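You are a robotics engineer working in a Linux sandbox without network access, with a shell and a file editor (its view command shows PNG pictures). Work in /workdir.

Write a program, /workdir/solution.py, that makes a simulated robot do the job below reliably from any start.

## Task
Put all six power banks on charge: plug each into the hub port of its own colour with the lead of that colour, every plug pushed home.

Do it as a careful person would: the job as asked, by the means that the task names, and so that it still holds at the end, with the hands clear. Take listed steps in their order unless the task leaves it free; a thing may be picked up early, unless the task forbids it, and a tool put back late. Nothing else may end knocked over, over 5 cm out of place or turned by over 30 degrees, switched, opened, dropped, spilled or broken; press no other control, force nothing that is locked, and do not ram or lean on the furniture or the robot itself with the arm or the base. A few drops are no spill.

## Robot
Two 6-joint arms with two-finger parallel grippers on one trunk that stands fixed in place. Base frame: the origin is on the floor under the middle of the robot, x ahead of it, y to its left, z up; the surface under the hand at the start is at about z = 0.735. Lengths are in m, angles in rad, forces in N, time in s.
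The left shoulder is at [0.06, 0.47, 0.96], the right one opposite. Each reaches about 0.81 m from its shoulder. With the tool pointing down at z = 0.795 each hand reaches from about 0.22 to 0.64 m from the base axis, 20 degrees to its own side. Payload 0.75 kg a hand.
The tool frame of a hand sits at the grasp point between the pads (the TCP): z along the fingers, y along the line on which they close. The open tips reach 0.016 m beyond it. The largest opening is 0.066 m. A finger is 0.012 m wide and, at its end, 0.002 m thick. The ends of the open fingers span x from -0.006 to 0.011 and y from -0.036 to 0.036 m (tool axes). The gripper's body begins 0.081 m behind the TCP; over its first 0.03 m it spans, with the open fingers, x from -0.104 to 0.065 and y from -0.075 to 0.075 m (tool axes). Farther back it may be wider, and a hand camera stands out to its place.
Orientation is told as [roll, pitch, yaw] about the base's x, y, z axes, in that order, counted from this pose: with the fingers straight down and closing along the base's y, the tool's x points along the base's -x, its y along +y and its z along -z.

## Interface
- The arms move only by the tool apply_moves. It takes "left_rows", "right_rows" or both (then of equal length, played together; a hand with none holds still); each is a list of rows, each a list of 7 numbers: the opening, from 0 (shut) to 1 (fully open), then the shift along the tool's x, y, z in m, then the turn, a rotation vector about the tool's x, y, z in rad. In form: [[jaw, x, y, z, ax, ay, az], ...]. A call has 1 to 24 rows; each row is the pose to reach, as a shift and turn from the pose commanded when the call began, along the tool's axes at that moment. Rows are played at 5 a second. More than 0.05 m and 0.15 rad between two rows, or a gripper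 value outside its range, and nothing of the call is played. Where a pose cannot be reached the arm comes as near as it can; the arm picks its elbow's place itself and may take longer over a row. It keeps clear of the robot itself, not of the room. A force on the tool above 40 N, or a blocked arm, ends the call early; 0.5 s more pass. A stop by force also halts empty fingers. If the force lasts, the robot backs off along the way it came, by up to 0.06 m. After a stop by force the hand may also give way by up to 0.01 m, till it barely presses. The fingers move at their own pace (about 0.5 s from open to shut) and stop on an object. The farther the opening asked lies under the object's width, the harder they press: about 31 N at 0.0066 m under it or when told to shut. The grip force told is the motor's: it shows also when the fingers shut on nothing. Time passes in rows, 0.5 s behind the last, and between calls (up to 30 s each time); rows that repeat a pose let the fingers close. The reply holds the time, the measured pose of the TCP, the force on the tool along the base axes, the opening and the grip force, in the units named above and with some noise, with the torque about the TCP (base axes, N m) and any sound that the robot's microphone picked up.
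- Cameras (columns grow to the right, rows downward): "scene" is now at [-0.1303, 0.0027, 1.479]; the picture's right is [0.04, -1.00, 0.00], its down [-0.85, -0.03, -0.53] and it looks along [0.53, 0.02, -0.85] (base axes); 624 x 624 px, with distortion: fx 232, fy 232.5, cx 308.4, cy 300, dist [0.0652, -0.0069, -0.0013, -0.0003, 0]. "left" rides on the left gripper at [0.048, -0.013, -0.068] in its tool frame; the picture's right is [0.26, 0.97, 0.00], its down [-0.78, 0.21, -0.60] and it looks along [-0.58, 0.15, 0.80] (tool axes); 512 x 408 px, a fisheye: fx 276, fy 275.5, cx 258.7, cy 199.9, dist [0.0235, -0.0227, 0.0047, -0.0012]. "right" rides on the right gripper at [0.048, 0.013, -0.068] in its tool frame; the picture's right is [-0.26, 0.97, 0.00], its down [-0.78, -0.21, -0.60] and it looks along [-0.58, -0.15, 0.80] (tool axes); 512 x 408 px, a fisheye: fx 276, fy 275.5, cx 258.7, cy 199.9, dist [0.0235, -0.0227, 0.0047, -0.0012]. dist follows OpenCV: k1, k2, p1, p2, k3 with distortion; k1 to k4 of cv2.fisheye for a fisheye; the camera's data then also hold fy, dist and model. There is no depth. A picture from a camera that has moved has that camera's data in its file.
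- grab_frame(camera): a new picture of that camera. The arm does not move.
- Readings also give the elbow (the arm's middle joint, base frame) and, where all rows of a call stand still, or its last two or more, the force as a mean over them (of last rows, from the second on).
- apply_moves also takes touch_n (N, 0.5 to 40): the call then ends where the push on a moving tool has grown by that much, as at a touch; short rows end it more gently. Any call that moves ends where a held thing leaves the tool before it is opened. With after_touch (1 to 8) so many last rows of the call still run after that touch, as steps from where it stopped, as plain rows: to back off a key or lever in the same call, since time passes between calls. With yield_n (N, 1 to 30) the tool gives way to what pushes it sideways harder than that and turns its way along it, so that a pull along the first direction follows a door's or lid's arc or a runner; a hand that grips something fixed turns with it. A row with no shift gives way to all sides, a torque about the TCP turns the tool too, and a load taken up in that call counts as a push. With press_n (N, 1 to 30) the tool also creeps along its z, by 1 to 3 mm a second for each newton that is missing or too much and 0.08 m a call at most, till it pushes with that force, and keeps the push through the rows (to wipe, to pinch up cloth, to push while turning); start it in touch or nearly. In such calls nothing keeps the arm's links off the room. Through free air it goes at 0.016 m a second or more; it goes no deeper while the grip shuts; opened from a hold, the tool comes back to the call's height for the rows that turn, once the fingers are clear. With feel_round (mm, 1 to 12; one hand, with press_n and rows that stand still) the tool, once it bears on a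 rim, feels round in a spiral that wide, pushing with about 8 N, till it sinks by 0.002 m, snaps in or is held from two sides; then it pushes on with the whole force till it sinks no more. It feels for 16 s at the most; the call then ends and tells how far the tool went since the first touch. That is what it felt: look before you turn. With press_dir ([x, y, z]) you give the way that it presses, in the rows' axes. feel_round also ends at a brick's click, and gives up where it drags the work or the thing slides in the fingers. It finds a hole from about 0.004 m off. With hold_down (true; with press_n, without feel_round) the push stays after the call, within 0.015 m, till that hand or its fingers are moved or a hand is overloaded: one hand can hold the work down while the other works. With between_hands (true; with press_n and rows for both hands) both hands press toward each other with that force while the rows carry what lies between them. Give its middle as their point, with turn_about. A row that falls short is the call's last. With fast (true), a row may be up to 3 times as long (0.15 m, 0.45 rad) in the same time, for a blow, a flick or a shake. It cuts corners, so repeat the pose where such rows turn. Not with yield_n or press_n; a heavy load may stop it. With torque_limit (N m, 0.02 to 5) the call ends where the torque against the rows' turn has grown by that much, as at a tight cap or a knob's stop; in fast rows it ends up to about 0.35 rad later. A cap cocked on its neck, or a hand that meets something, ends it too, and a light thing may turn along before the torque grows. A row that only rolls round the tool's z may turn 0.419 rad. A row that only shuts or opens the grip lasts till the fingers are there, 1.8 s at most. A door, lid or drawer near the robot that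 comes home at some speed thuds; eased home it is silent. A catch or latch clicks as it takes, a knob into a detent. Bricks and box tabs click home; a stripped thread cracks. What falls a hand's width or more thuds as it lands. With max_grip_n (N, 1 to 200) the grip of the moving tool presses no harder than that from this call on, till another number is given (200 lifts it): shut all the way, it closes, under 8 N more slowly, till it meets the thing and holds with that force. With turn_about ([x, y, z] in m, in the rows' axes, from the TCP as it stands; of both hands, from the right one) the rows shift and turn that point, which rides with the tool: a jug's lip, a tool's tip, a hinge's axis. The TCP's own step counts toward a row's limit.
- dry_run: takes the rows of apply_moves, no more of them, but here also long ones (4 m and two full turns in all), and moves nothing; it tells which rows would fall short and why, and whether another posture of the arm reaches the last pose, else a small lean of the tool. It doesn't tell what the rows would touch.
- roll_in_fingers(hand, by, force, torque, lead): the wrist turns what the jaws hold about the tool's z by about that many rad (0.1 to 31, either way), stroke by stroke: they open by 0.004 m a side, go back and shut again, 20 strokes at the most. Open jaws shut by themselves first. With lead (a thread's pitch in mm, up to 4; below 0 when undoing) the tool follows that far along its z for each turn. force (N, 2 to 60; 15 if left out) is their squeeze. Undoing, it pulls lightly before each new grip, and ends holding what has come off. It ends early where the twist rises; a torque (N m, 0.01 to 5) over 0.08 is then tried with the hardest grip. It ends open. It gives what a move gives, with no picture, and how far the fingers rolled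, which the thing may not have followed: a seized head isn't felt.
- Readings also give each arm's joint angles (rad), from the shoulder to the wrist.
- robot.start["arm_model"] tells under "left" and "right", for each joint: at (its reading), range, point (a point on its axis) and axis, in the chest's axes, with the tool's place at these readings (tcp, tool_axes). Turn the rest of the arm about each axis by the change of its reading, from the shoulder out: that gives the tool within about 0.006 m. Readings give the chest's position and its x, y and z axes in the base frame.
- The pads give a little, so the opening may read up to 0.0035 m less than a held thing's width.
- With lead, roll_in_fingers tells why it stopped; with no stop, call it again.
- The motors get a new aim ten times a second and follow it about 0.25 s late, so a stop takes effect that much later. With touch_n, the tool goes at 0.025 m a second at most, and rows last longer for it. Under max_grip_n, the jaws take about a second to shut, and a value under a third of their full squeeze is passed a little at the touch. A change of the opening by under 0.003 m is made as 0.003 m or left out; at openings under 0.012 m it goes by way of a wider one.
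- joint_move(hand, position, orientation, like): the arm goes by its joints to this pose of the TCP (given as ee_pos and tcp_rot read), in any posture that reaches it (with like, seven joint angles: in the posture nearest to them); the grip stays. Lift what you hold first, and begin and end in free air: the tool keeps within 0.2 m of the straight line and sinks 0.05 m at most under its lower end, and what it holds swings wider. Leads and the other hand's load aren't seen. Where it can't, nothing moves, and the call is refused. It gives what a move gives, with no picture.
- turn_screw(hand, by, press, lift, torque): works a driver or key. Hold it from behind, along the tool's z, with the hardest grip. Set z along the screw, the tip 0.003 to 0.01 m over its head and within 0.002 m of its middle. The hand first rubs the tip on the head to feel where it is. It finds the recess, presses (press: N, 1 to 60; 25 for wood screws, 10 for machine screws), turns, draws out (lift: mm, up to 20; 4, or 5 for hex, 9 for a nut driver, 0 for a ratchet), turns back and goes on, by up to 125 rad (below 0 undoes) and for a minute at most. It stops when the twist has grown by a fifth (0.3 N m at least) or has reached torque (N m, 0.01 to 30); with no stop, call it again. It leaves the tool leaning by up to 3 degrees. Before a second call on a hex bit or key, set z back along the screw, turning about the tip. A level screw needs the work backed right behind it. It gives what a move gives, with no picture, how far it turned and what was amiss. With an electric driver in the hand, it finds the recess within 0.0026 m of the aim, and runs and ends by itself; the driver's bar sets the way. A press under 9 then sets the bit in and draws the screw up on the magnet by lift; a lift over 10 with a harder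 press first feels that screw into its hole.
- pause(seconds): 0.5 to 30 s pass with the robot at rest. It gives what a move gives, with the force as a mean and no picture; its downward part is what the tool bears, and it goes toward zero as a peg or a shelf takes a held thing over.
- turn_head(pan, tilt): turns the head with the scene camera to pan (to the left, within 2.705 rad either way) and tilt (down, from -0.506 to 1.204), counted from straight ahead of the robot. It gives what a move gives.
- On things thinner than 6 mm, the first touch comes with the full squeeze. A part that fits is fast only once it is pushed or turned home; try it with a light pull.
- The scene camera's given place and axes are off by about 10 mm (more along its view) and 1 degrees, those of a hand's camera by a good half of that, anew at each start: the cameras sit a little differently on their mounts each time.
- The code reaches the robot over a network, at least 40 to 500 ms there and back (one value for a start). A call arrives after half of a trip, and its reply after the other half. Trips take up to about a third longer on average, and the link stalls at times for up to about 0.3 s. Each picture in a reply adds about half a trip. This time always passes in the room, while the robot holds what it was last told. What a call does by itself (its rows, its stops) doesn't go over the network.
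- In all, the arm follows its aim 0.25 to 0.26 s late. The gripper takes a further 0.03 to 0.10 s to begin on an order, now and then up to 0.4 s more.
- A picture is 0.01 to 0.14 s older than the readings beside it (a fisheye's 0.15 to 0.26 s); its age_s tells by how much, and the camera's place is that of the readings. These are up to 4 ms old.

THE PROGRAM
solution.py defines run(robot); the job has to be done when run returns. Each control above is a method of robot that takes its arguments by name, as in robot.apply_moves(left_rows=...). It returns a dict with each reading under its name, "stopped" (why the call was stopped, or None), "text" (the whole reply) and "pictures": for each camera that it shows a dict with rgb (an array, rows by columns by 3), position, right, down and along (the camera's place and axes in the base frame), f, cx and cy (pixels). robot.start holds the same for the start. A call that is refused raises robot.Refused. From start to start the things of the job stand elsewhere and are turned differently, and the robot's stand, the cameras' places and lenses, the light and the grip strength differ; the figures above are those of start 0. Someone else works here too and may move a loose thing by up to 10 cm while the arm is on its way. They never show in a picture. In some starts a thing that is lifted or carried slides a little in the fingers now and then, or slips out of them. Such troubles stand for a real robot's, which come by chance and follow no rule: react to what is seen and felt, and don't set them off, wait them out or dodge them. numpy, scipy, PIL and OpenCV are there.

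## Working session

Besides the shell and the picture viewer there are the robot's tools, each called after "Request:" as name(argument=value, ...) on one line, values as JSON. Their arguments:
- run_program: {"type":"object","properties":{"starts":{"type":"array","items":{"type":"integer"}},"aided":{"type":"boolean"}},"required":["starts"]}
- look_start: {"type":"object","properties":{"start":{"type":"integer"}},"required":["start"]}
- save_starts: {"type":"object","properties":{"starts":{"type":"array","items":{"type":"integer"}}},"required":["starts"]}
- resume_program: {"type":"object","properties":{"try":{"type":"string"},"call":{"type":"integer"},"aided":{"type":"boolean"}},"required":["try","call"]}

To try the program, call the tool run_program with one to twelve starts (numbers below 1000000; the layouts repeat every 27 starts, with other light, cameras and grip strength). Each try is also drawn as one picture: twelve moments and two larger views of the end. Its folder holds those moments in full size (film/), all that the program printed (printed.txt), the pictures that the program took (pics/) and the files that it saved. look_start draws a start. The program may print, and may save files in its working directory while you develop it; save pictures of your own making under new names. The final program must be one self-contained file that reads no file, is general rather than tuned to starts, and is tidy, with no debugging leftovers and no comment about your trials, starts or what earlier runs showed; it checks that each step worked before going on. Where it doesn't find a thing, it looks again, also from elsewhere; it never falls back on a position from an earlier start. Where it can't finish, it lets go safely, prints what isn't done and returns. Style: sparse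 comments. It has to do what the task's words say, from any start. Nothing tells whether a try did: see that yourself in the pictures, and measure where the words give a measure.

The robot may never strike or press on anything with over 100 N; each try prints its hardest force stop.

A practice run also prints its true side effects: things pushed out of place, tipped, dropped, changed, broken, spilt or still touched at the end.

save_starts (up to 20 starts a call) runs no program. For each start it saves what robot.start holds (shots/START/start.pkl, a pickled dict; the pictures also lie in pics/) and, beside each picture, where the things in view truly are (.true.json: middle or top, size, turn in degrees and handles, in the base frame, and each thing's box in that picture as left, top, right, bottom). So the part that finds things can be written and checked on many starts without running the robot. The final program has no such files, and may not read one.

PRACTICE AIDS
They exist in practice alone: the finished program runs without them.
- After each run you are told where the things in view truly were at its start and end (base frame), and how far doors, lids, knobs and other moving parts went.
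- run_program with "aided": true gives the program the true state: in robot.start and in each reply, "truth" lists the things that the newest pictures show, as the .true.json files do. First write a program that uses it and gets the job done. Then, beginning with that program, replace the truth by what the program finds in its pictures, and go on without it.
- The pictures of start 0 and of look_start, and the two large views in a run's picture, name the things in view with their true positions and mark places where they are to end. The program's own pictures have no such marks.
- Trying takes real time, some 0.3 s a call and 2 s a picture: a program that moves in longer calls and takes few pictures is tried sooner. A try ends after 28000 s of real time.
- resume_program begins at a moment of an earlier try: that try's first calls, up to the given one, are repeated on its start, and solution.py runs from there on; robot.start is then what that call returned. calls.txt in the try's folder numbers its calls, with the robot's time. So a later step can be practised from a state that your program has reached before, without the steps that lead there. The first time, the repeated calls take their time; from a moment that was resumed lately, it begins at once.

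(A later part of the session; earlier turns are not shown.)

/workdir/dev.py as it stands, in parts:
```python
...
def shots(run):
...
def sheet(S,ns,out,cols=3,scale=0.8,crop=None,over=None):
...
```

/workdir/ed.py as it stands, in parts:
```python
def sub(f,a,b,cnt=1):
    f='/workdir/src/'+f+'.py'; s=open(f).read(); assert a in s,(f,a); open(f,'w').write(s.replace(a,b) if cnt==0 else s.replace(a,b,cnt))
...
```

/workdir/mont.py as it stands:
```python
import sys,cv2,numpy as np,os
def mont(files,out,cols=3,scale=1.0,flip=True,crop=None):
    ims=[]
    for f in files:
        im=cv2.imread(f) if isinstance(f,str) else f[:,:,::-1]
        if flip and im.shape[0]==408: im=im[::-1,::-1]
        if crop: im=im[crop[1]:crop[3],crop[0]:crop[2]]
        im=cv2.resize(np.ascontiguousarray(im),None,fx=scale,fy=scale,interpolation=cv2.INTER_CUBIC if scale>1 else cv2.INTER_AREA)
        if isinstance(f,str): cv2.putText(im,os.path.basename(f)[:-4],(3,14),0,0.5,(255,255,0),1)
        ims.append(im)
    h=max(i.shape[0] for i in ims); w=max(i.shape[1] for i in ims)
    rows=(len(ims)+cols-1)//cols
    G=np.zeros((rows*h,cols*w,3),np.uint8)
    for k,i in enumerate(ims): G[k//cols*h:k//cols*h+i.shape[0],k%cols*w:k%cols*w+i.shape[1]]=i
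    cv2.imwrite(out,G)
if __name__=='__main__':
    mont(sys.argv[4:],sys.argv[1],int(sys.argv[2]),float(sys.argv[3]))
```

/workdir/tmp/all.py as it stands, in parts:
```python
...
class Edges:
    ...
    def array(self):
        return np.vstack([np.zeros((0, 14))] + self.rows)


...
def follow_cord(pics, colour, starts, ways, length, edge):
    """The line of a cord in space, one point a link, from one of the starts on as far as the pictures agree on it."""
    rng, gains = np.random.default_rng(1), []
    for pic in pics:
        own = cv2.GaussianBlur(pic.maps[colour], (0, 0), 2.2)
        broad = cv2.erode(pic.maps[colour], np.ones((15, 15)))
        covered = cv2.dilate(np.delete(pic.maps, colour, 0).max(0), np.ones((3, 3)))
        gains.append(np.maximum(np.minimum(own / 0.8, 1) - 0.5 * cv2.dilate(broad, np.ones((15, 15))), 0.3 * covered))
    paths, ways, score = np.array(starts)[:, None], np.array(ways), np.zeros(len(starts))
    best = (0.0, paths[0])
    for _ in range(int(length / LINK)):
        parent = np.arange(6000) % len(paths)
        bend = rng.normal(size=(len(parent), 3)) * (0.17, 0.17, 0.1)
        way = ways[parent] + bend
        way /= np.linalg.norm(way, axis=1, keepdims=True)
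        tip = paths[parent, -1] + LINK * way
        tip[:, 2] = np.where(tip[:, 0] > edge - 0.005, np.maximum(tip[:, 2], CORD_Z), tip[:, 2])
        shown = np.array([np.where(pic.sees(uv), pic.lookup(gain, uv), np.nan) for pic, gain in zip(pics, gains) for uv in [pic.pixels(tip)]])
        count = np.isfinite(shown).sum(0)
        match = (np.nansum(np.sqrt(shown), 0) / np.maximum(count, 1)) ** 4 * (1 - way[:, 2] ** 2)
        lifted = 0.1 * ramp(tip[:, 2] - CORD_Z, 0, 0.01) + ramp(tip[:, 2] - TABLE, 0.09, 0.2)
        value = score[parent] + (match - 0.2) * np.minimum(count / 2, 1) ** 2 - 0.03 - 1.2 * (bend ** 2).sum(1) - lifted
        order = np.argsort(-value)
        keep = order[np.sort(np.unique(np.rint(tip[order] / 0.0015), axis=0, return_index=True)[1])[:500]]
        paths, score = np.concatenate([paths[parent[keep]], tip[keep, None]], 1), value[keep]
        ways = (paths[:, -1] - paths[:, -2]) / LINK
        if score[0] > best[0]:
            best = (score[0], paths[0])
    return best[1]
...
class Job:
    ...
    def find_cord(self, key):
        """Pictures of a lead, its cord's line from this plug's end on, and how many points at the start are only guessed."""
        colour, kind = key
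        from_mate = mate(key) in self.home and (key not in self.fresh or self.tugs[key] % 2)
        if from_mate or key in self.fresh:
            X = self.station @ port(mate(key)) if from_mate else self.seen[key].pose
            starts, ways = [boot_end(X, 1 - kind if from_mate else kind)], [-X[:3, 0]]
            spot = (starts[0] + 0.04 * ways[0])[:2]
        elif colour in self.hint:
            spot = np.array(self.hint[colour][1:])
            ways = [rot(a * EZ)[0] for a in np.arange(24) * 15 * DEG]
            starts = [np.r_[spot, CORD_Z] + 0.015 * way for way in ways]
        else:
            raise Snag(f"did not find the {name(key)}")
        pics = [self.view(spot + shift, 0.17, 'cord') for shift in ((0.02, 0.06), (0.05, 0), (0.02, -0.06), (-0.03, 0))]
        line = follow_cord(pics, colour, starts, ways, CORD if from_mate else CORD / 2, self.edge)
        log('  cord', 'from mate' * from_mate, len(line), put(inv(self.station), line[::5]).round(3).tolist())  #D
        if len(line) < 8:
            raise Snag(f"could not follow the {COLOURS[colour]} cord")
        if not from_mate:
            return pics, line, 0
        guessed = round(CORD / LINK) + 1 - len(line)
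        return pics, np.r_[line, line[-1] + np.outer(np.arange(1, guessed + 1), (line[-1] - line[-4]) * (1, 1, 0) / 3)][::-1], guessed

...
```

```bash
cd /workdir; cat src/c_station.py src/c_tplug.py; cat xlib.py build.py summ.py t_cord3.py
```

```text
# ---------------------------------------------------------------- the station
# Its frame: on the table under the middle of the hub's front, x into the hub, y to the left.

PORT_Y = 0.154 - 0.056 * np.arange(6)
PORT_Z = 0.028
BANK_Y = PORT_Y - 0.028
BANK_X, BANK_Z, BANK_TOP = 0.0504, 0.074, 0.0864


def station_from_afar(pic):
    """The station's pose to about a centimetre, from the row of coloured banks and patches."""
    cell = 0.003
    xs, ys = np.arange(0.1, 1.0, cell), np.arange(-0.6, 0.6, cell)
    maps = pic.maps[:WHITE]
    layers = []
    for z, spots in ((BANK_TOP, [(x, y, k) for k in range(WHITE) for x in (0.055, 0.075, 0.1, 0.125, 0.14) for y in BANK_Y[k:k + 1]]),
                     (PORT_Z, [(0, PORT_Y[k] + d, k) for k in range(WHITE) for d in (-0.011, 0.011)])):
        layers.append(([cv2.GaussianBlur(pic.from_above(m, xs, ys, TABLE + z)[0], (0, 0), 1.2) for m in maps], spots))
    pad, best = 75, (0, None)
    for yaw in np.arange(-40, 40.1, 1.5) * DEG:
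        score = np.zeros((WHITE, len(xs) - 2 * pad, len(ys) - 2 * pad), np.float32)
        for images, spots in layers:
            for x, y, k in spots:
                i, j = np.rint(rot((0, 0, yaw))[:2, :2] @ (x, y) / cell).astype(int) + pad
                score[k] += images[k][i:i + score.shape[1], j:j + score.shape[2]] / 7
        total = np.sqrt(score).mean(0)
        i, j = np.unravel_index(total.argmax(), total.shape)
        if total[i, j] > best[0]:
            best = (total[i, j], flat(xs[i + pad], ys[j + pad], TABLE, yaw))
    return best


TINTS = np.array([[1, -0.55, -0.55], [0.4, 0.5, -1.1], [-0.7, 1.1, -0.4], [-0.6, -0.3, 1], [1, -1, 0.2], [0.2, 0.3, 0.5]])


def port_edges():
    E = Edges()
    for k in range(6):
        for centre, half, counts, cut, sign, group, part in (
                ((0, PORT_Y[k], PORT_Z), (0.017, 0.0137), (9, 7), 0.003, 1, 1, 0),
                ((-0.0003, PORT_Y[k], PORT_Z), (0.0073, 0.0034), (5, 2), 0.001, -1, 2 + k, 0),
                ((BANK_X, BANK_Y[k], BANK_Z), (0.0053, 0.0025), (4, 2), 0.0008, -1, 8 + k, 1 + k)):
            for out, along, a, b, count in ((EZ, EY, half[1], half[0], counts[0]), (EY, EZ, half[0], half[1], counts[1])):
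                for side in (1, -1):
                    mid = centre + side * a * out
                    E.add(mid - (b - cut) * along, mid + (b - cut) * along, count, side * out, sign * TINTS[k], group, part)
    return E.array()


PORT_EDGES = port_edges()


def station_edges(M, shifts, filled):
    """The edges of the patches, of the ports that aren't filled, of the banks and of the hub's front corners."""
    eye, banks, hub = inv(M)[:3, 3], Edges(), Edges()
    ray = PORT_EDGES[:, :3] - eye
    ports = PORT_EDGES[(ray[:, 0] > 0.25 * np.linalg.norm(ray, axis=1)) & ~np.isin(PORT_EDGES[:, 12], [2 + 6 * kind + k for k, kind in filled])]
    for k in np.flatnonzero(abs(BANK_Y - eye[1]) < 0.13):
        banks.add_box(eye, (BANK_X, BANK_Y[k] - 0.0115, 0.05), (0.146, BANK_Y[k] + 0.0115, BANK_TOP), 0.0033, 0.007, TINTS[k], 14, 1 + k)
    hub.add_box(eye, (0, -0.185, 0), (0.16, 0.185, 0.05), 0.0025, 0.005, (-0.33, -0.33, -0.33), 15)
    banks, hub = banks.array(), hub.array()
    E = np.vstack([ports, banks[(banks[:, 2] > 0.081) | (banks[:, 2] > 0.072) & (banks[:, 0] < 0.06)],
                   hub[(hub[:, 0] < 0.035) & (abs(hub[:, 4]) < 0.1) & (hub[:, 2] > 0.003)]])
    E[:, 1] += np.r_[0, shifts][E[:, 13].astype(int)]
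    return E


def station_search(pic, S, pivot, sigma):
    """The station's pose in a hand camera's picture, roughly, from its colours."""
    spots, colour, sign = [], [], []
    for k in range(6):
        on = [(0, PORT_Y[k] + y, PORT_Z + z) for y, z in ((-0.012, 0.009), (0.012, 0.009), (-0.012, -0.009), (0.012, -0.009))]
        on += [(BANK_X, BANK_Y[k] + y, BANK_Z + 0.007) for y in (-0.007, 0.007)] + [(x, BANK_Y[k], BANK_TOP) for x in (0.06, 0.138)]
        off = [(0, PORT_Y[k] + y, PORT_Z + z) for y, z in ((-0.023, 0), (0.023, 0), (0, 0.02))]
        off += [(BANK_X - 0.003, BANK_Y[k], BANK_Z - 0.018)]
        spots, colour, sign = spots + on + off, colour + [k] * 12, sign + [1] * 8 + [-0.5] * 4
    spots, colour, sign = np.array(spots), np.array(colour), np.array(sign)
    maps = {k: np.array([cv2.GaussianBlur(m, (0, 0), k) ** (0.5 if k > 3 else 1) for m in pic.maps]) for k in (9, 5, 2)}

    def score(T, k):
        uv = pic.project(put_all(inv(pic.cam) @ T, spots))
        u, v = np.clip(np.rint(uv[..., 0]).astype(int), 0, pic.w - 1), np.clip(np.rint(uv[..., 1]).astype(int), 0, pic.h - 1)
        value = np.where(pic.sees(uv), maps[k][colour, v, u], 0.3)
        return (value * (sign if k < 9 else sign > 0)).sum(1) / 48

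    return search(score, S, pivot, sigma, (9, 9, 5, 5, 5, 2, 2, 2))


# ---------------------------------------------------------------- the plugs
# A plug's frame: in the middle of the face that the blade stands on, x along the blade, z out of a broad side.

WIDE, NARROW = 0, 1
BODY = np.array([(0.028, 0.016, 0.008), (0.024, 0.012, 0.008)])
BLADE = np.array([(0.0088, 0.0124, 0.0044), (0.0064, 0.0084, 0.0025)])
BOOT = [0.008, 0.0032, 0.00225]
ROUND = 0.0012
PLUG_TINTS = np.r_[TINTS[:WHITE], [[-0.5, 0.1, 1.2]]]


def name(key):
    return f"{('wide', 'narrow')[key[1]]} {COLOURS[key[0]]} plug"


def mate(key):
    return key[0], 1 - key[1]


def port(key):
    colour, kind = key
    return pose((0, PORT_Y[colour], PORT_Z) if kind == WIDE else (BANK_X, BANK_Y[colour], BANK_Z))


def plug_edges(kind, colour, M, lit=False, bare=True):
    eye, E, tint = inv(M)[:3, 3], Edges(), PLUG_TINTS[colour]
    body, blade = BODY[kind], BLADE[kind]
    E.add_box(eye, body * (-1, -0.5, -0.5), body * (0, 0.5, 0.5), ROUND, 0.0015, tint, 1, lit=lit)
    if bare:
        E.add_box(eye, blade * (0, -0.5, -0.5), blade * (1, 0.5, 0.5), 0.0003, 0.0015, (0, 0, 0), 2)
    for side in (1, -1):
        out = side * np.cross(EX, eye) / (norm(eye[1:]) + 1e-9)
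        E.add(-(body[0] + 0.001) * EX + BOOT[1] * out, -(body[0] + BOOT[0]) * EX + BOOT[2] * out, 6, out, tint * (not lit), 3)
    E = E.array()
    # Drop points that lie in front of another part of the plug, or behind it.
    ray = E[:, :3] - eye
    line = E[:, None, :3] + (ray / np.linalg.norm(ray, axis=1, keepdims=True))[:, None] * np.linspace(-0.03, 0.03, 61)[:, None]
    x, y, z = line[..., 0], abs(line[..., 1]), abs(line[..., 2])
    pad = 0.0006
    in_body = ((x < pad) & (x > -body[0] - pad) & (y < body[1] / 2 + pad) & (z < body[2] / 2 + pad)).any(1)
    in_boot = ((x < -body[0]) & (x > -body[0] - 2 * BOOT[0]) & (np.hypot(y, z) < BOOT[1] + pad)).any(1)
    return E[np.where(E[:, 12] == 1, ~in_boot, ~in_body)]


def lying(x, y, yaw, kind):
    """A plug flat on the table, with the middle of its body at x, y."""
    return flat(x, y, TABLE + BODY[kind][2] / 2, yaw) @ pose(BODY[kind][0] / 2 * EX)


def plug_probes(kind, colour, M, gap):
    """Points that must show the plug's colour (+1) and points that must not (-1), with weights."""
    E = plug_edges(kind, colour, M)
    rim = E[E[:, 12] != 2]
    core = [(-t * BODY[kind][0], 0, 0) for t in (0.3, 0.5, 0.7)] + [(-BODY[kind][0] - t * BOOT[0], 0, 0) for t in (0.3, 0.6, 0.9, 1.2)]
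    on, off = np.r_[rim[:, :3] - gap * rim[:, 6:9], np.repeat(core, 3, 0)], rim[:, :3] + gap * rim[:, 6:9]
    return np.r_[on, off], np.r_[np.full(len(on), 1 / len(on)), np.full(len(off), -1 / len(off))]


def colour_score(pic, image, P, weights):
    uv = pic.pixels(P)
    shade = cv2.remap(image, uv[..., 0].astype(np.float32), uv[..., 1].astype(np.float32), cv2.INTER_LINEAR)
    return np.where(pic.sees(uv), shade, 0.5 - 0.15 * np.sign(weights)) @ weights


def thick_spots(pic, colour, centre, radius):
    """Places on the table where the colour lies thicker than a cord."""
    cell = 0.001
    xs, ys = (np.arange(c - radius, c + radius, cell) for c in centre[:2])
    top, seen = pic.from_above(pic.maps[colour], xs, ys, TABLE + 0.005)
    top = top * seen
    fill = cv2.GaussianBlur(cv2.blur(top, (11, 11)), (0, 0), 3)
    broad = cv2.dilate(cv2.blur(top, (35, 35)), np.ones((25, 25))) > 0.9
    spots = []
    for i, j in sorted(np.argwhere((fill > 0.45) & ~broad & (fill == cv2.dilate(fill, np.ones((15, 15))))), key=lambda p: -fill[p[0], p[1]]):
        spot = np.array([xs[i], ys[j]])
        if all(norm(spot - other) > 0.012 for other in spots):
            spots.append(spot)
    return spots[:5]


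def plug_guess(pic, colour, kind, spot):
    """The score and the pose on the table that best explain the colour near a spot."""
    def tried(x, y, yaw, span):
        X = lying(x, y, yaw, kind)
        P, weights = plug_probes(kind, colour, inv(pic.cam) @ X, 0.0013)
        grid = np.array([(a, b, 0) for a in np.linspace(-span, span, 7) for b in np.linspace(-span, span, 7)])
        scores = colour_score(pic, pic.maps[colour], put(X, P) + grid[:, None], weights)
        k = scores.argmax()
        return scores[k], x + grid[k, 0], y + grid[k, 1], yaw

    rough = sorted((tried(*spot, yaw, 0.0048) for yaw in np.arange(0, 360, 15) * DEG), reverse=True)
    score, x, y, yaw = max(tried(x, y, yaw + d * DEG, 0.0018) for _, x, y, yaw in rough[:3] for d in (-5, 0, 5))
    return score, lying(x, y, yaw, kind)


def fit_plug(pic, key, X, sigma, starts=(), seated=False):
    """The best fit from each of the starts, and from a little nearer and farther along the line of sight."""
    colour, kind = key
    views = [(pic, pic.cam, lambda M: plug_edges(kind, colour, M, colour == WHITE, not seated))]
    pivot = X if seated else X @ pose(-0.6 * BODY[kind][0] * EX)
    fit = lambda start: Fit(views, X, pivot, np.array(sigma), (5, 3, 2, 1.5), start=start, groups=3, grow=0.25)
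    best = max(map(fit, starts or [X]), key=lambda fit: fit.merit)
    ray = best.pose[:3, 3] - pic.cam[:3, 3]
    others = [fit(pose(t * ray) @ best.pose) for t in (-0.04, 0.04)] if best.share < 0.9 else []
    return max([best] + others, key=lambda fit: fit.merit)


def refind_plug(pic, key, X):
    """The fit of a plug on the table near the pose X; its cord may hold it rolled."""
    colour, kind = key
    guesses = [X] + [plug_guess(pic, colour, kind, at)[1] for at in thick_spots(pic, colour, put(X, -0.012 * EX), 0.035)]
    guesses = [G for G in guesses if abs(wrap(heading(G) - heading(X))) < 0.3]
    merit = lambda fit: fit.merit
    level = max((fit_plug(pic, key, G, (0.004, 0.004, 0.006, 0.05, 0.07, 0.08), [G @ pose(-t * EX) for t in (0, 0.004, 0.008)]) for G in guesses), key=merit)
    if level.share > 0.85:
        return level
    rolls = [twist((x, 0, 0.003, roll, 0, 0)) for x in (0, -0.004) for roll in (-1.1, -0.7, -0.35, 0.35, 0.7, 1.1, 1.57)]
    rolled = max((fit_plug(pic, key, G, (0.004, 0.004, 0.006, 0.7, 0.12, 0.1), [G @ roll for roll in rolls]) for G in guesses), key=merit)
    return rolled if rolled.merit > level.merit + 6 else level


import pickle, traceback
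np.set_printoptions(suppress=True,linewidth=250,precision=1)
PLAYS=[]; CALLS=[0]; SHOTS=[]; LIMIT=[14]; JOB=[None]
def log(*a): print(*a)
class Rec:
    def __init__(s,r): s.r=r; s.start=r.start; s.Refused=r.Refused
    def __getattr__(s,name):
        f=getattr(s.r,name)
        def g(**kw):
            CALLS[0]+=1; return f(**kw)
        return g
def show(T): return '%s %s'%(T[:3,3]*1e3,rotvec(T)/DEG)
def shot(a,tag,margin=2):
    p=a.look(margin); j=JOB[0]
    SHOTS.append(dict(tag=tag,n=CALLS[0],hand=a.hand,cam=p.cam,tool=a.tool,read=a.read,mount=a.mount,width=a.width,lens=(p.f,p.c,p.k),S=j.station,home=set(j.home),offered=set(j.offered),told=p.told))
    print('[%d]'%CALLS[0],end='')
    return p
def txt(a): return [l for l in a.reply['text'].split('\n') if not l.startswith(('left_','right_','chest','head','time','left j','right j'))]
_play=Arm.play
def play(self,aims,jaw=None,**how):
    try: _play(self,aims,jaw,**how)
    finally:
        r=self.reply; h=self.hand
        PLAYS.append(dict(n=CALLS[0],hand=h,aim=self.aim,read=self.read,q=self.q,lag=self.lag,force=self.force,ft=r[h+'_ft_force'],torque=r[h+'_torque'],J=self.forward(self.q)[1],raw=r[h+'_joint angles'],text=txt(self),last=aims[-3:],keys=[k for k in r if 'mean' in k]))
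Arm.play=play
def run(robot):
    job=JOB[0]=Job(Rec(robot))
    try: job.work(); job.finish()
    except Exception: traceback.print_exc(file=__import__('sys').stdout)
    finally:
        pickle.dump(SHOTS,open('shots.pkl','wb')); pickle.dump(PLAYS,open('plays.pkl','wb'))
        print(' '*2300); print('RESULT',len(job.home),'home; tries',sum(job.tries.values()),'missing',' '.join(COLOURS[k[0]][0]+'WN'[k[1]] for k in KEYS if k not in job.home))
import glob,sys
src=''.join(open(f).read() for f in sorted(glob.glob('/workdir/src/*.py')))
for f in sys.argv[1:]: src+='\n'+open(f).read()
open('/workdir/solution.py','w').write(src)
import sys,re,glob
def summ(f,only=False):
    out=[]; line=''; al=0; pushes=[]; gl=0
    def flush():
        nonlocal line,al,pushes
        if al: line+=' al%d'%al; al=0
        if pushes: line+=' push<%s,%s>%s'%(pushes[-1][0],pushes[-1][1],'*' if any(p[2] for p in pushes) else ''); pushes=[]
    for l in open(f):
        calls=re.findall(r'\[(\d+)\]',l); t=re.sub(r'^(\[\d+\])+','',l).strip()
        if calls: n=calls[-1]
        if t.startswith('PLAN'):
            m=re.match(r'PLAN (\w+) (\w+) plug cost (\S+) (\w+) (\S+) (\w+) (dock|\S)',t); line+='[%s] %s%s c%s %s %s%s%s:'%(n,m[2][0],m[1][0].upper(),m[3],m[4][0],m[5],' T'*(m[6]=='True'),'' if m[7]=='dock' else ' RELAY')
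        elif t.startswith(('mid','near','open')): line+=' '+t[0]+(t.split()[1][1:] if t.split()[1][0]=='0' else '1')
        elif re.match(r'al\d',t):
            if pushes: flush()
            al+=1
        elif t.startswith('push'):
            m=re.match(r'push (\S+) \[ *(\S+)',t); pushes.append((m[1],m[2],'snap' in t))
        elif t.startswith('seat'):
            flush(); m=re.search(r'p (\d+) (\S+) \[ *(\S+)',t); line+=' seat(%s,%s,%s)'%(m[1],m[2],m[3])
        elif t.startswith(('HOME','STEP')):
            flush(); w=t.split(); out.append(line+' '+w[0]+' '+w[2][0]+w[1][0].upper()); line=''
        elif 'ing again' in t or 'Traceback' in t or 'Error' in t or t.startswith('NOTE'):
            flush(); out.append(line+' !! [%s] '%n+t.replace('; trying again','')); line=''
        elif t.startswith(('TUG','AGAIN')): w=t.split(); line+='[%s] %s %s%s %s'%(n,w[0],w[2][0],w[1][0].upper(),' '.join(w[4:6]))
        elif t.startswith('tug'): line+=' '+' '.join(t.split()[1:5])
        elif t.startswith('CHECKED'): out.append(line+' '+t); line=''
        elif t.startswith('SHORT'): flush(); line+=' '+t[:70]
        elif t.startswith('RESULT'): out.append(t)
        if 'SLID' in t: line+=' SLID'
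    for l in out:
        if not only or not re.search(r'^\[\d+\] \w\w c\S+ \w \S+: m\S+ n\S+ o\S+ al\d push<[^>]*>\* seat\([^)]*\) HOME',l): print(l)
if __name__=='__main__':
    only='-q' in sys.argv
    for a in sys.argv[1:]:
        for d in sorted(glob.glob('runs/'+a+('*' if '_' not in a else ''))): print('==',d[5:]); summ(d+'/printed.txt',only)
from dev import *
import re,time
def cases(runs):
    for f in runs:
        S=shots(f); L=open(glob.glob('runs/'+f+'*')[0]+'/printed.txt').read().split('\n')
        for i,l in enumerate(L):
            m=re.search(r'\[(\d+)\]  cord (from mate)? (\d+) (.*)',l)
            if m:
                n=int(m[1]); ns=[k for k in S if k<=n and S[k]['tag']=='cord'][-4:]
                col=next(c for c in range(6) if COLOURS[c] in L[i+1])
                yield f,S,ns,col,bool(m[2]),np.array(eval(m[4])),int(m[3])
if __name__=='__main__':
    ims=[]; want={('024_start3',98),('024_start3',114),('024_start3',154),('024_start5',190),('024_start6',704),('024_start0',381),('024_start0',399),('024_start0',411)}
    for f,S,ns,col,fm,old,cnt in cases(['024_start0','024_start3','024_start5','024_start6']):
        if (f,ns[-1]) not in want: continue
        pics=[getpic(S[n]) for n in ns]; St=S[ns[-1]]['S']; start=put(St,old[0])
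        way=put(St,old[1])-start if len(old)>1 else -St[:3,0]; way=way/norm(way)
        if fm: way=-St[:3,0]
        t=time.time(); line=follow_cord(pics,col,[start],[way],CORD if fm else CORD/2,0.22)
        print(f,ns,fm,cnt,'->',len(line),'%.1fs'%(time.time()-t),[round(norm((S[n]['cam']-S[n]['tool']@S[n]['mount'])[:3,3])*1e3) for n in ns])
        for n,p in zip(ns,pics):
            im=S[n]['rgb'].copy()
            for q in p.pixels(line): cv2.circle(im,tuple(np.rint(q).astype(int)),1,(255,0,0),-1)
            c=np.rint(p.pixels(line[len(line)//2])).astype(int); M=np.array([[1,0,100-c[0]],[0,1,100-c[1]]],float)
            ims.append(np.ascontiguousarray(cv2.warpAffine(im,M,(200,200))[::-1,::-1]))
    mont(ims,'tmp/a.png',8,1,flip=False)
```

```bash
cd /workdir; sed -n 276,292p src/g_job.py; cat dev.py; cat ed.py; ls runs | tail -30
```

```text
            return direct
        relay = plan_relay(self.arms, key, X, self.room(), self.taken(key))
        return relay if relay and (not direct or relay.cost + 0.3 < direct.cost) else direct

    # ------------------------------------------------------------ taking and carrying

    def pick(self, key, plan, X, on_table=True):
        """Takes a plug and tells its pose in the tool's axes."""
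        arm, (colour, kind), back = plan.arm, key, 0.7
        width = BODY[kind][1]
        above = lambda height: moved(grip_pose(X, kind, plan.tilt, plan.turned, back), height * EZ)
        wide = 0.04 if clearance([above(0.012)], 0.04, self.room(key))[0] > 0.008 else width + SPARE
        self.travel(arm, above(0.018) @ pose(-0.032 * EZ), wide, key)
        pic = shot(arm, 'mid')
        if on_table:
            self.hide_plugs(pic, self.station, self.room().plugs, 0.004)
            fit = refind_plug(pic, key, X)
import glob,pickle,json,sys,os
src=''.join(open(f).read() for f in sorted(glob.glob('/workdir/src/*.py')))
open('/workdir/tmp/all.py','w').write(src)
exec(compile(src,'/workdir/tmp/all.py','exec'))
def loadpic(path):
    d=json.load(open(path.replace('.png','.json'))); d['rgb']=cv2.imread(path)[:,:,::-1].copy(); return Picture(d)
from mont import mont
np.set_printoptions(suppress=True,linewidth=200,precision=3)
def topic(d):
    p=Picture(dict(rgb=d['rgb'],f=d['lens'][0][0],fy=d['lens'][0][1],cx=d['lens'][1][0],cy=d['lens'][1][1],dist=d['lens'][2],model='fisheye',position=d['cam'][:3,3],right=d['cam'][:3,0],down=d['cam'][:3,1],along=d['cam'][:3,2]))
    if d.get('mount') is not None: p.hidden=finger_shadow(p,d['mount'],d['width'],2)
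    return p
def log(*a): print(*a)
def show(T): return '%s %s'%(T[:3,3]*1e3,rotvec(T)/DEG)
def shots(run):
    if isinstance(run,int): run=sorted(glob.glob('/workdir/runs/%03d_*'%run))[0]
    elif not run.startswith('/'): run=sorted(glob.glob('/workdir/runs/'+run+'*'))[0]
    L=pickle.load(open(run+'/shots.pkl','rb')); out={}
    F=sorted([f for f in glob.glob(run+'/pics/*.png') if 'scene' not in f],key=lambda f:int(os.path.basename(f).split('_')[0]))[-len(L):]
    for d,f in zip(L,F):
        assert d['hand'] in os.path.basename(f)
        d['file']=f; out[d['n']]=d
    return out
def getpic(d):
    if 'rgb' not in d: d['rgb']=cv2.imread(d['file'])[:,:,::-1].copy()
    return topic(d)

def sheet(S,ns,out,cols=3,scale=0.8,crop=None,over=None):
    ims=[]
    for n in ns:
        d=S[n]; p=getpic(d); im=d['rgb'].copy()
        if over: im=over(d,p,im)
        im=np.ascontiguousarray(im[::-1,::-1])
        if crop: im=im[crop[1]:crop[3],crop[0]:crop[2]]
        im=cv2.resize(np.ascontiguousarray(im),None,fx=scale,fy=scale,interpolation=cv2.INTER_CUBIC if scale>1 else cv2.INTER_AREA)
        cv2.putText(im,'%d %s'%(n,d['tag']),(3,14),0,0.5,(0,255,255),1); ims.append(im)
    mont(ims,out,cols,1.0,flip=False)
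def sub(f,a,b,cnt=1):
    f='/workdir/src/'+f+'.py'; s=open(f).read(); assert a in s,(f,a); open(f,'w').write(s.replace(a,b) if cnt==0 else s.replace(a,b,cnt))
def cut(f,a,b,new):
    f='/workdir/src/'+f+'.py'; s=open(f).read(); i=s.index(a); j=s.index(b,i) if b else len(s); open(f,'w').write(s[:i]+new+s[j:])
012_start5
013_start0
014_start0
015_start0
016_start0
017_start0
018_start0
019_start0
020_start10
020_start12
020_start19
020_start2
020_start22
020_start25
020_start5
020_start7
021_start0
022_start0
023_start0
023_start1
023_start2
023_start3
024_start0
024_start1
024_start2
024_start3
024_start4
024_start5
024_start6
024_start7
```

```bash
cd /workdir; python3 - <<'E'
from ed import *
sub('c_ucord','''    paths, ways, score = np.array(starts)[:, None], np.array(ways), np.zeros(len(starts))
''','''    ways = np.resize(ways, (480, 3))
    paths, score = (np.resize(starts, (480, 3)) + rng.normal(size=(480, 3)) * (0.003, 0.003, 0.002))[:, None], np.zeros(480)
''')
sub('c_ucord','''        count = np.isfinite(shown).sum(0)
        match = (np.nansum(np.sqrt(shown), 0) / np.maximum(count, 1)) ** 4 * (1 - way[:, 2] ** 2)
''','''        count, votes = np.isfinite(shown).sum(0), np.sqrt(shown)
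        spared = 0.8 * (count > 2)
        mean = (np.nansum(votes, 0) - spared * np.nan_to_num(votes, nan=1).min(0)) / np.maximum(count - spared, 1)
        match = mean ** 4 * (1 - way[:, 2] ** 2)
''')
E
python3 t_cord3.py
```

```text
024_start0 [375, 377, 379, 381] True 51 -> 51 0.7s [6, 0, 0, 4]
024_start0 [392, 394, 397, 399] False 1 -> 23 0.4s [12, 9, 0, 1]
024_start0 [405, 407, 409, 411] True 51 -> 51 0.7s [4, 3, 0, 3]
024_start3 [92, 94, 96, 98] True 20 -> 51 0.7s [0, 7, 0, 6]
024_start3 [108, 110, 112, 114] False 13 -> 26 0.4s [7, 7, 0, 6]
024_start3 [148, 150, 152, 154] True 51 -> 51 0.7s [6, 6, 0, 6]
024_start5 [184, 186, 188, 190] True 1 -> 51 0.7s [3, 2, 3, 2]
024_start6 [698, 700, 702, 704] True 1 -> 48 0.7s [10, 9, 0, 10]
```

View /workdir/tmp/a.png

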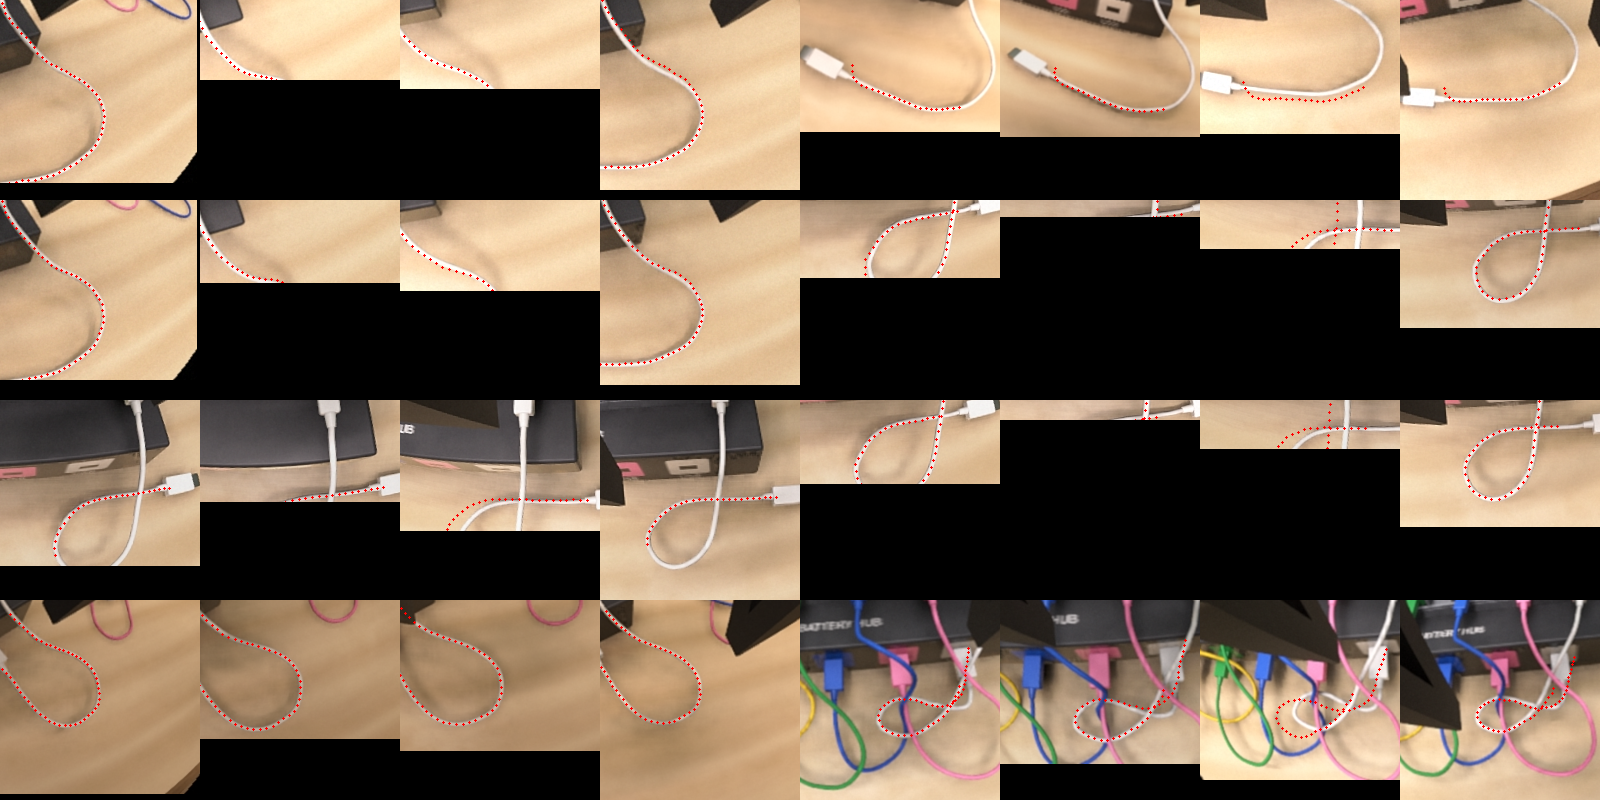

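```bash
cd /workdir; python3 - <<'E'
from ed import *
sub('g_job','((0.02, 0.06), (0.05, 0), (0.02, -0.06), (-0.03, 0))','((-0.02, 0.055), (0.02, 0), (-0.02, -0.055), (-0.06, 0))')
E
python3 build.py xlib.py; python3 lint.py
```

```text
undefined {}
unused ['rays', 'run', 'MM']
set only ['used', 'x']
no attr []
```

Request:
run_program(starts=[3,7])

```text
start 3: the program ran to its end; ended at 1151 s after 768 calls; force stops 0; side effects: none; picture: runs/025_start3/film.png
truly, at the start (base frame, m): short red lead middle [0.284, 0.246, 0.737]; wide red plug middle [0.367, 0.267, 0.739], turned -90.0 degrees; narrow red plug middle [0.368, 0.227, 0.739], turned -90.0 degrees; short yellow lead middle [0.354, 0.155, 0.737]; wide yellow plug middle [0.433, 0.188, 0.739], turned -81.0 degrees; narrow yellow plug middle [0.44, 0.148, 0.739], turned -81.0 degrees; short green lead middle [0.272, 0.315, 0.737]; wide green plug middle [0.341, 0.365, 0.739], turned -68.0 degrees; narrow green plug middle [0.357, 0.328, 0.739], turned -68.0 degrees; short blue lead middle [0.437, -0.429, 0.737]; wide blue plug middle [0.52, -0.413, 0.739], turned -93.0 degrees; narrow blue plug middle [0.519, -0.453, 0.739], turned -93.0 degrees; short pink lead middle [0.288, -0.473, 0.737]; wide pink plug middle [0.373, -0.476, 0.739], turned -106.0 degrees; narrow pink plug middle [0.363, -0.514, 0.739], turned -106.0 degrees; short white lead middle [0.242, -0.24, 0.737]
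truly, at the end (base frame, m): short red lead middle [0.375, 0.046, 0.777]; wide red plug middle [0.429, 0.075, 0.763], turned -101.0 degrees; narrow red plug middle [0.474, 0.037, 0.808], turned -100.0 degrees; short yellow lead middle [0.401, -0.034, 0.783]; wide yellow plug middle [0.417, 0.019, 0.762], turned -95.0 degrees; narrow yellow plug middle [0.461, -0.018, 0.808], turned -98.0 degrees; short green lead middle [0.36, -0.06, 0.762]; wide green plug middle [0.407, -0.035, 0.763], turned -102.0 degrees; narrow green plug middle [0.453, -0.072, 0.808], turned -101.0 degrees; short blue lead middle [0.348, -0.113, 0.763]; wide blue plug middle [0.397, -0.09, 0.763], turned -101.0 degrees; narrow blue plug middle [0.442, -0.126, 0.808], turned -101.0 degrees; short pink lead middle [0.331, -0.168, 0.785]; wide pink plug middle [0.386, -0.145, 0.763], turned -101.0 degrees; narrow pink plug middle [0.432, -0.181, 0.809], turned -101.0 degrees; short white lead middle [0.359, -0.172, 0.772]
 [-0.2  0.1 -0.6]
[762]  seat s 76 0.94 p 43 0.75 [-1.2  0.   0.2] [-0.4  0.3  1.3]
[764]  seat s 29 1.00 p 46 0.87 [-0.6  0.6  0. ] [-0.5 -0.1 -2.2]
CHECKED 12 764
                                                                                                                                                                                                                                                                                                                                                                                                                                                                                                                                                                                                                                                                                                                                                                                                                                                                                                                                                                                                                                                                                                                                                                                                                                                                     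                                                                                                                                                                                                                                                                                                                                                                                                                                                                                                                                                                                                                                                                                                                                                                                                                                                                                                                                                                                                                                                                                                                       
RESULT 12 home; tries 14 missing

start 7: the program ran to its end; ended at 1422 s after 887 calls; force stops 0; side effects: none; picture: runs/025_start7/film.png
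truly, at the start (base frame, m): short red lead middle [0.412, 0.268, 0.737]; wide red plug middle [0.478, 0.313, 0.739], turned -58.0 degrees; narrow red plug middle [0.5, 0.279, 0.739], turned -58.0 degrees; short yellow lead middle [0.339, 0.163, 0.737]; wide yellow plug middle [0.394, 0.229, 0.739], turned -53.0 degrees; narrow yellow plug middle [0.419, 0.197, 0.739], turned -53.0 degrees; short green lead middle [0.495, 0.264, 0.74]; wide green plug middle [0.567, 0.291, 0.739], turned -71.0 degrees; narrow green plug middle [0.581, 0.253, 0.739], turned -71.0 degrees; short blue lead middle [0.5, -0.295, 0.737]; wide blue plug middle [0.584, -0.279, 0.739], turned -94.0 degrees; narrow blue plug middle [0.582, -0.319, 0.739], turned -94.0 degrees; short pink lead middle [0.47, -0.451, 0.737]; wide pink plug middle [0.553, -0.429, 0.739], turned -89.0 degrees; narrow pink plug middle [0.554, -0.469, 0.739], turned -89.0 degrees; short white lead middle [0.301, -0.346, 0.737]
truly, at the end (base frame, m): short red lead middle [0.35, 0.057, 0.767]; wide red plug middle [0.379, 0.106, 0.763], turned -86.0 degrees; narrow red plug middle [0.431, 0.08, 0.808], turned -87.0 degrees; short yellow lead middle [0.355, 0.0, 0.767]; wide yellow plug middle [0.382, 0.05, 0.763], turned -87.0 degrees; narrow yellow plug middle [0.434, 0.025, 0.808], turned -88.0 degrees; short green lead middle [0.352, 0.006, 0.773]; wide green plug middle [0.384, -0.006, 0.763], turned 92.0 degrees; narrow green plug middle [0.436, -0.031, 0.809], turned 91.0 degrees; short blue lead middle [0.381, -0.132, 0.765]; wide blue plug middle [0.392, -0.238, 0.743], turned 4.0 degrees; narrow blue plug middle [0.437, -0.088, 0.808], turned -87.0 degrees; short pink lead middle [0.34, -0.156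, 0.78]; wide pink plug middle [0.388, -0.118, 0.763], turned -88.0 degrees; narrow pink plug middle [0.44, -0.145, 0.809], turned -88.0 degrees; short white lead middle [0.394, -0.165, 0.823]
0.2, 0.008]]
TUG wide blue plug right 10 [ -11.1 -208.    11.6] [-125.    95.2   35.3] by [-38.6  10.4  16. ]
[883]the blue cord is not where it was; trying again
                                                                                                                                                                                                                                                                                                                                                                                                                                                                                                                                                                                                                                                                                                                                                                                                                                                                                                                                                                                                                                                                                                                                                                                                                                                                                                                                                                                                                                                                                                                                                                                                                                                                                                                                                                                                                                                                                                                                                                                                                                                                                                                            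                                                                                                                                                                                                                                                                
RESULT 11 home; tries 26 missing bW
```

```bash
cd /workdir; python3 summ.py 025; grep -h brace runs/025_start3/printed.txt
```

```text
== 025_start3
[40] wW c0.00 r 0.45: m.89 n.82 o.76 SLID al2 push<16.0,9.5>* seat(57,0.86,-0.7) HOME wW
[82] wN c0.00 r 0.45: m.91 n.78 o.85 al3 push<16.0,4.9>* seat(17,0.32,-2.5) seat(35,0.65,0.4) HOME wN
[131] yN c0.20 l 0.55: m1 n.96 o.91 al3 push<16.0,8.1>* seat(32,0.70,0.5) HOME yN
[177] yW c0.02 l 0.45: m.87 n.85 o.65 al2 push<16.0,11.3>* seat(54,0.92,0.6) HOME yW
[220] rN c0.13 l 0.45: m1 n.87 o.87 al2 push<16.0,9.1>* seat(37,0.77,0.7) HOME rN
[260] rW c0.00 l 0.45: m.96 n.85 o.77 al4 push<14.0,9.3>* seat(61,1.00,0.2) HOME rW
[305] gN c1.34 l 0.45 RELAY: m1 n.90 o.87 STEP gN
[324] gN c0.00 r 0.45: m.95 n.90 o.65 !! [334] the narrow green plug slipped out of the fingers
[343] gN c0.00 r 0.45: m.80 n.61 o.57 SLID SLID SLID SLID SLID SLID al9 push<22.0,0.8> SLID SLID al4 push<22.0,4.5> al5 push<9.5,0.1> SLID al8 push<18.0,4.1>* seat(39,0.75,2.) HOME gN
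[497] gW c0.06 r 0.55: m.99 n.68 o.64 SLID al6 push<20.0,4.2>* seat(50,0.82,0.5) HOME gW
[556] bW c0.32 r 0.25: m1 n.92 o.85 al5 push<16.0,9.7>* seat(64,1.00,0.4) HOME bW
[603] bN c0.00 r 0.45: m.98 n.82 o.68 al3 push<16.0,7.8>* seat(47,0.94,1.5) HOME bN
[637] pW c1.08 r 0.12: m1 n.99 o.95 al3 push<16.0,9.5>* seat(63,0.97,0.) HOME pW
[687] pN c0.00 r 0.45: m.93 n.89 o.89 al2 push<9.5,3.3> al2 push<18.0,7.8>* seat(49,0.98,0.7) HOME pN
 seat(65,1.00,-0.1) seat(40,0.80,0.1) seat(64,1.00,-1.4) seat(42,0.91,-1.5) seat(45,0.90,-1.6) seat(52,0.96,0.3) seat(52,0.98,-0.3) seat(64,1.00,0.2) seat(52,1.00,-0.5) seat(61,1.00,0.1) seat(52,1.00,-0.2) seat(43,0.75,-1.2) seat(46,0.87,-0.6) CHECKED 12 764
RESULT 12 home; tries 14 missing
== 025_start7
[46] wW c0.68 r 0.12: m.87 n.67 o.78 SLID SLID SLID SLID al7 push<20.0,5.9>* seat(51,0.77,-0.5) HOME wW
[104] wN c0.00 r 0.45: m.92 n.89 o.89 SLID al5 push<14.0,4.>* seat(46,0.88,-0.5) HOME wN
[153] yN c0.90 l 0.0 RELAY: m.98 n1 o1 STEP yN
[170] yN c0.00 l 0.45: m1 n1 o.92 al4 push<18.0,6.3>* seat(50,1.00,-0.5) HOME yN
[232] yW c0.00 l 0.45: m1 n.92 o.92 al2 push<16.0,11.2>* seat(62,1.00,0.4) HOME yW
[275] bN c0.08 r 0.35: m1 n.91 o.89 al3 push<16.0,8.8>* seat(50,0.98,-0.1) HOME bN
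[330] TUG bW right 25 shift -4 width 1.5 SHORT ["stopped in row 19 (right hand): the force on the tool changed  !! [332] the right hand was stopped
 seat(51,1.00,-1.4) !! [356] found no grip on the blue cord
 seat(50,0.98,-1.5)[372] TUG bW right 6 !! [374] the blue cord is not where it was
 seat(50,0.98,-1.4) !! [392] found no grip on the blue cord
[395] rN c0.00 l 0.45: m.97 n.88 o.83 al2 push<16.0,8.8>* seat(50,1.00,-0.8) HOME rN
[453] TUG rW left 7 shift -0 width 0.0 !! [455] missed the red cord
 seat(51,1.00,-0.9)[482] TUG rW left 7 shift 1 width 0.0 !! [484] missed the red cord
 seat(51,1.00,-1.)[511] TUG rW left 9 shift 1 width 2.0 STEP rW
[523] rW c0.00 l 0.45: m1 n.88 o.83 al5 push<16.0,10.1>* seat(62,1.00,0.2) HOME rW
[581] gW c0.00 l 0.45: m.89 n.86 o.78 al4 push<16.0,11.2>* seat(41,0.98,0.9) HOME gW
[627] gN c0.11 r 0.55: m.93 n.91 o.89 al2 push<16.0,10.5>* seat(48,1.00,0.5) HOME gN
[661] pW c0.16 r 0.35: m1 n.96 o.85 al3 push<16.0,9.5>* seat(46,0.96,-0.1) HOME pW
[709] pN c0.00 r 0.45: m.95 n.74 o.66 SLID al2 push<9.5,2.9> al2 push<16.0,8.>* seat(49,0.98,-0.1) HOME pN
 seat(51,1.00,-0.7)[773] TUG bW right 8 !! [775] the blue cord is not where it was
 seat(51,1.00,-0.8) !! [793] found no grip on the blue cord
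 seat(51,1.00,-0.8)[809] TUG bW right 10 !! [811] the blue cord is not where it was
 seat(51,1.00,-0.9) !! [829] found no grip on the blue cord
 seat(51,1.00,-0.7)[845] TUG bW right 8 !! [847] the blue cord is not where it was
 seat(51,1.00,-0.9) !! [865] found no grip on the blue cord
 seat(51,1.00,-0.8)[881] TUG bW right 10 !! [883] the blue cord is not where it was
RESULT 11 home; tries 26 missing bW
[55]  brace left [90.  70.  86.4] [ 36.2 141.7 -11.2] [ -3.8   2.  -11.5] [-2.9  3.9 22.6]
[96]  brace left [90.  70.  86.4] [ 36.2 141.7 -11.2] [-0.8 -1.4  2.8] [-0.7 -0.7 32.1]
[145]  brace right [ 90.  -98.   86.4] [-38.3 150.    8.8] [-2.1  1.4 -0.8] [-0.5  1.5 29.8]
[193]  brace right [ 90.  -98.   86.4] [-38.3 150.    8.8] [-4.   1.5 -4.3] [ 1.5  2.7 24.5]
[235]  brace right [ 90.  -42.   86.4] [-38.3 150.    8.8] [-3.  -1.2 -6.9] [ 6.   5.5 22.4]
[276]  brace right [ 90.  -42.   86.4] [-38.3 150.    8.8] [-1.8  0.1 -0.3] [-0.9  1.  29.5]
[654]  brace left [ 90.  126.   86.4] [ 38.3 150.   -8.8] [-0.3  0.4  0.1] [ 6.9 -6.2 32.2]
[701]  brace left [90.  70.  86.4] [ 36.2 141.7 -11.2] [ 0.3 -1.6  2.6] [ 3.4 -5.9 32.7]
```

```bash
cd /workdir; grep -n -v "^\[[0-9]*\]  al\|push\|^   saw" runs/025_start7/printed.txt | sed -n '/\[275\]/,/\[395\]/p' | cut -c1-330 | head -50; python3 - <<'E'
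from dev import *
S=shots('025_start7')
print([(n,S[n]['tag']) for n in S if 270<n<395])
E
```

```text
161:[275]   saw wide blue plug 0.99 [ 599.2 -270.8] 0
163:PLAN narrow blue plug cost 0.08 right 0.35 False dock from [ 184.  -270.5    4. ] [ 0.   0.  -2.6]
164:[277] mid 1.00 61 [ 599.5 -319.2  736.7] [-0.6  0.6 -3.1]
165:[279] near 0.91 53 [ 599.7 -320.6  737.3] [-0.8  1.  -3.7] 0.7
166: down [-0.3  3.4  1.2] [-14.   -3.9  10.1]
167:[284] open 0.89 50 [-16.3  -3.8  21.6] [  -0.1 -159.4   -1.8] width 0.011 30.1
168: carried [-4.1 -9.5  1.1] 0.011
169:[289]  entry p 40 0.98 s 71 0.99 hold [-16.   -0.2  21.1] 20.6 tip [-89.7  -0.1   6.6] [ 0.  -0.4 -0.7]
170:[291]  down  p 33 0.79 s 196 0.99 hold [-16.1  -0.2  21.1] 19.5 tip [-16.7  -0.3  -1. ] [-0.1 -1.2 -0.4]
182:[310]  seat s 86 0.98 p 50 0.98 [-0.1 -0.4  0. ] [ 0.  -0.2  0.3]
183:HOME narrow blue plug 310
184:[312][314][316]   saw wide blue plug 0.41 [ 379.8 -206.3] -75
186:[318]   saw wide blue plug 0.42 [ 327.7 -113.5] 135
187:[321][323][326][328][330]  cord from mate 27 [[0.028, -0.045, 0.073], [0.003, -0.043, 0.069], [-0.021, -0.047, 0.065], [-0.045, -0.052, 0.059], [-0.069, -0.057, 0.056], [-0.091, -0.046, 0.058]]
188:TUG wide blue plug right 25 [-87.1 -48.9  63. ] [-163.2   56.4   24.7] by [ 96.6 -25.9 -33.7]
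189:[332]  tug shift -4 width 1.5 [ 1.3 -0.2 -0.2] [ 0.3 -0.2  3.6]
190:   SHORT ["stopped in row 19 (right hand): the force on the tool changed by as much as was asked; the commanded pose now lies on the row's line, as far along as the tool got"]
191:the right hand was stopped; trying again
192:[342]  seat s 87 0.91 p 51 1.00 [-1.4 -0.7 -0.1] [-0.2 -0.   0.4]
193:[344][346][348]   saw wide blue plug 0.63 [ 396.2 -249.4] -80
194:[350][352][354][356]  cord  23 [[-0.018, -0.173, 0.004], [-0.024, -0.149, 0.003], [-0.03, -0.125, 0.002], [-0.033, -0.1, 0.002], [-0.035, -0.075, 0.005]]
195:found no grip on the blue cord; trying again
196:[358]  seat s 76 0.94 p 50 0.98 [-1.5 -0.5 -0. ] [-0.2 -0.3  0.6]
197:[360]   saw wide blue plug 0.57 [ 404.7 -249.7] -65
199:[362]   saw wide blue plug 0.62 [ 396.2 -249.6] -80
201:[364][366][368][370][372]  cord from mate 46 [[0.027, -0.04, 0.072], [0.003, -0.045, 0.069], [-0.01, -0.063, 0.059], [-0.017, -0.084, 0.049], [-0.021, -0.105, 0.037], [-0.027, -0.127, 0.026], [-0.025, -0.149, 0.016], [-0.019, -0.172, 0.01], [-0.012, -0.195, 0.002], [-0.008, -0.219, 0.002]]
202:TUG wide blue plug right 6 [  -6.8 -219.1   13.3] [-131.8  104.4   19.9] by [-67.6  18.1  16. ]
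203:[374]the blue cord is not where it was; trying again
204:[378]  seat s 78 0.97 p 50 0.98 [-1.4 -0.6 -0.1] [-0.3 -0.1  0.5]
205:[380]   saw wide blue plug 0.57 [ 395.6 -252.3] -80
207:[382]   saw wide blue plug 0.63 [ 395.8 -250. ] -80
208:[384][386][388][390][392]  cord  24 [[-0.018, -0.173, 0.004], [-0.024, -0.149, 0.004], [-0.031, -0.125, 0.002], [-0.034, -0.1, 0.002], [-0.036, -0.075, 0.005]]
209:found no grip on the blue cord; trying again
210:[395]   saw wide red plug 0.97 [492.5 316.9] 35
[(271, 'seat'), (275, 'glance'), (277, 'mid'), (279, 'near'), (284, 'open'), (289, 'entry'), (291, 'down'), (293, 'al0'), (295, 'al1'), (297, 'al2'), (310, 'seat'), (312, 'glance'), (314, 'glance'), (316, 'glance'), (318, 'glance'), (321, 'glance'), (323, 'cord'), (326, 'cord'), (328, 'cord'), (330, 'cord'), (332, 'hover'), (342, 'seat'), (344, 'glance'), (346, 'glance'), (348, 'glance'), (350, 'cord'), (352, 'cord'), (354, 'cord'), (356, 'cord'), (358, 'seat'), (360, 'glance'), (362, 'glance'), (364, 'glance'), (366, 'cord'), (368, 'cord'), (370, 'cord'), (372, 'cord'), (374, 'hover'), (378, 'seat'), (380, 'glance'), (382, 'glance'), (384, 'glance'), (386, 'cord'), (388, 'cord'), (390, 'cord'), (392, 'cord')]
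```

```bash
cd /workdir; python3 - <<'E'
from dev import *
S=shots('025_start7')
sheet(S,[289,316,318,330,348,374],'tmp/a.png',3,1.0)
E
```

```text
(no output)
```

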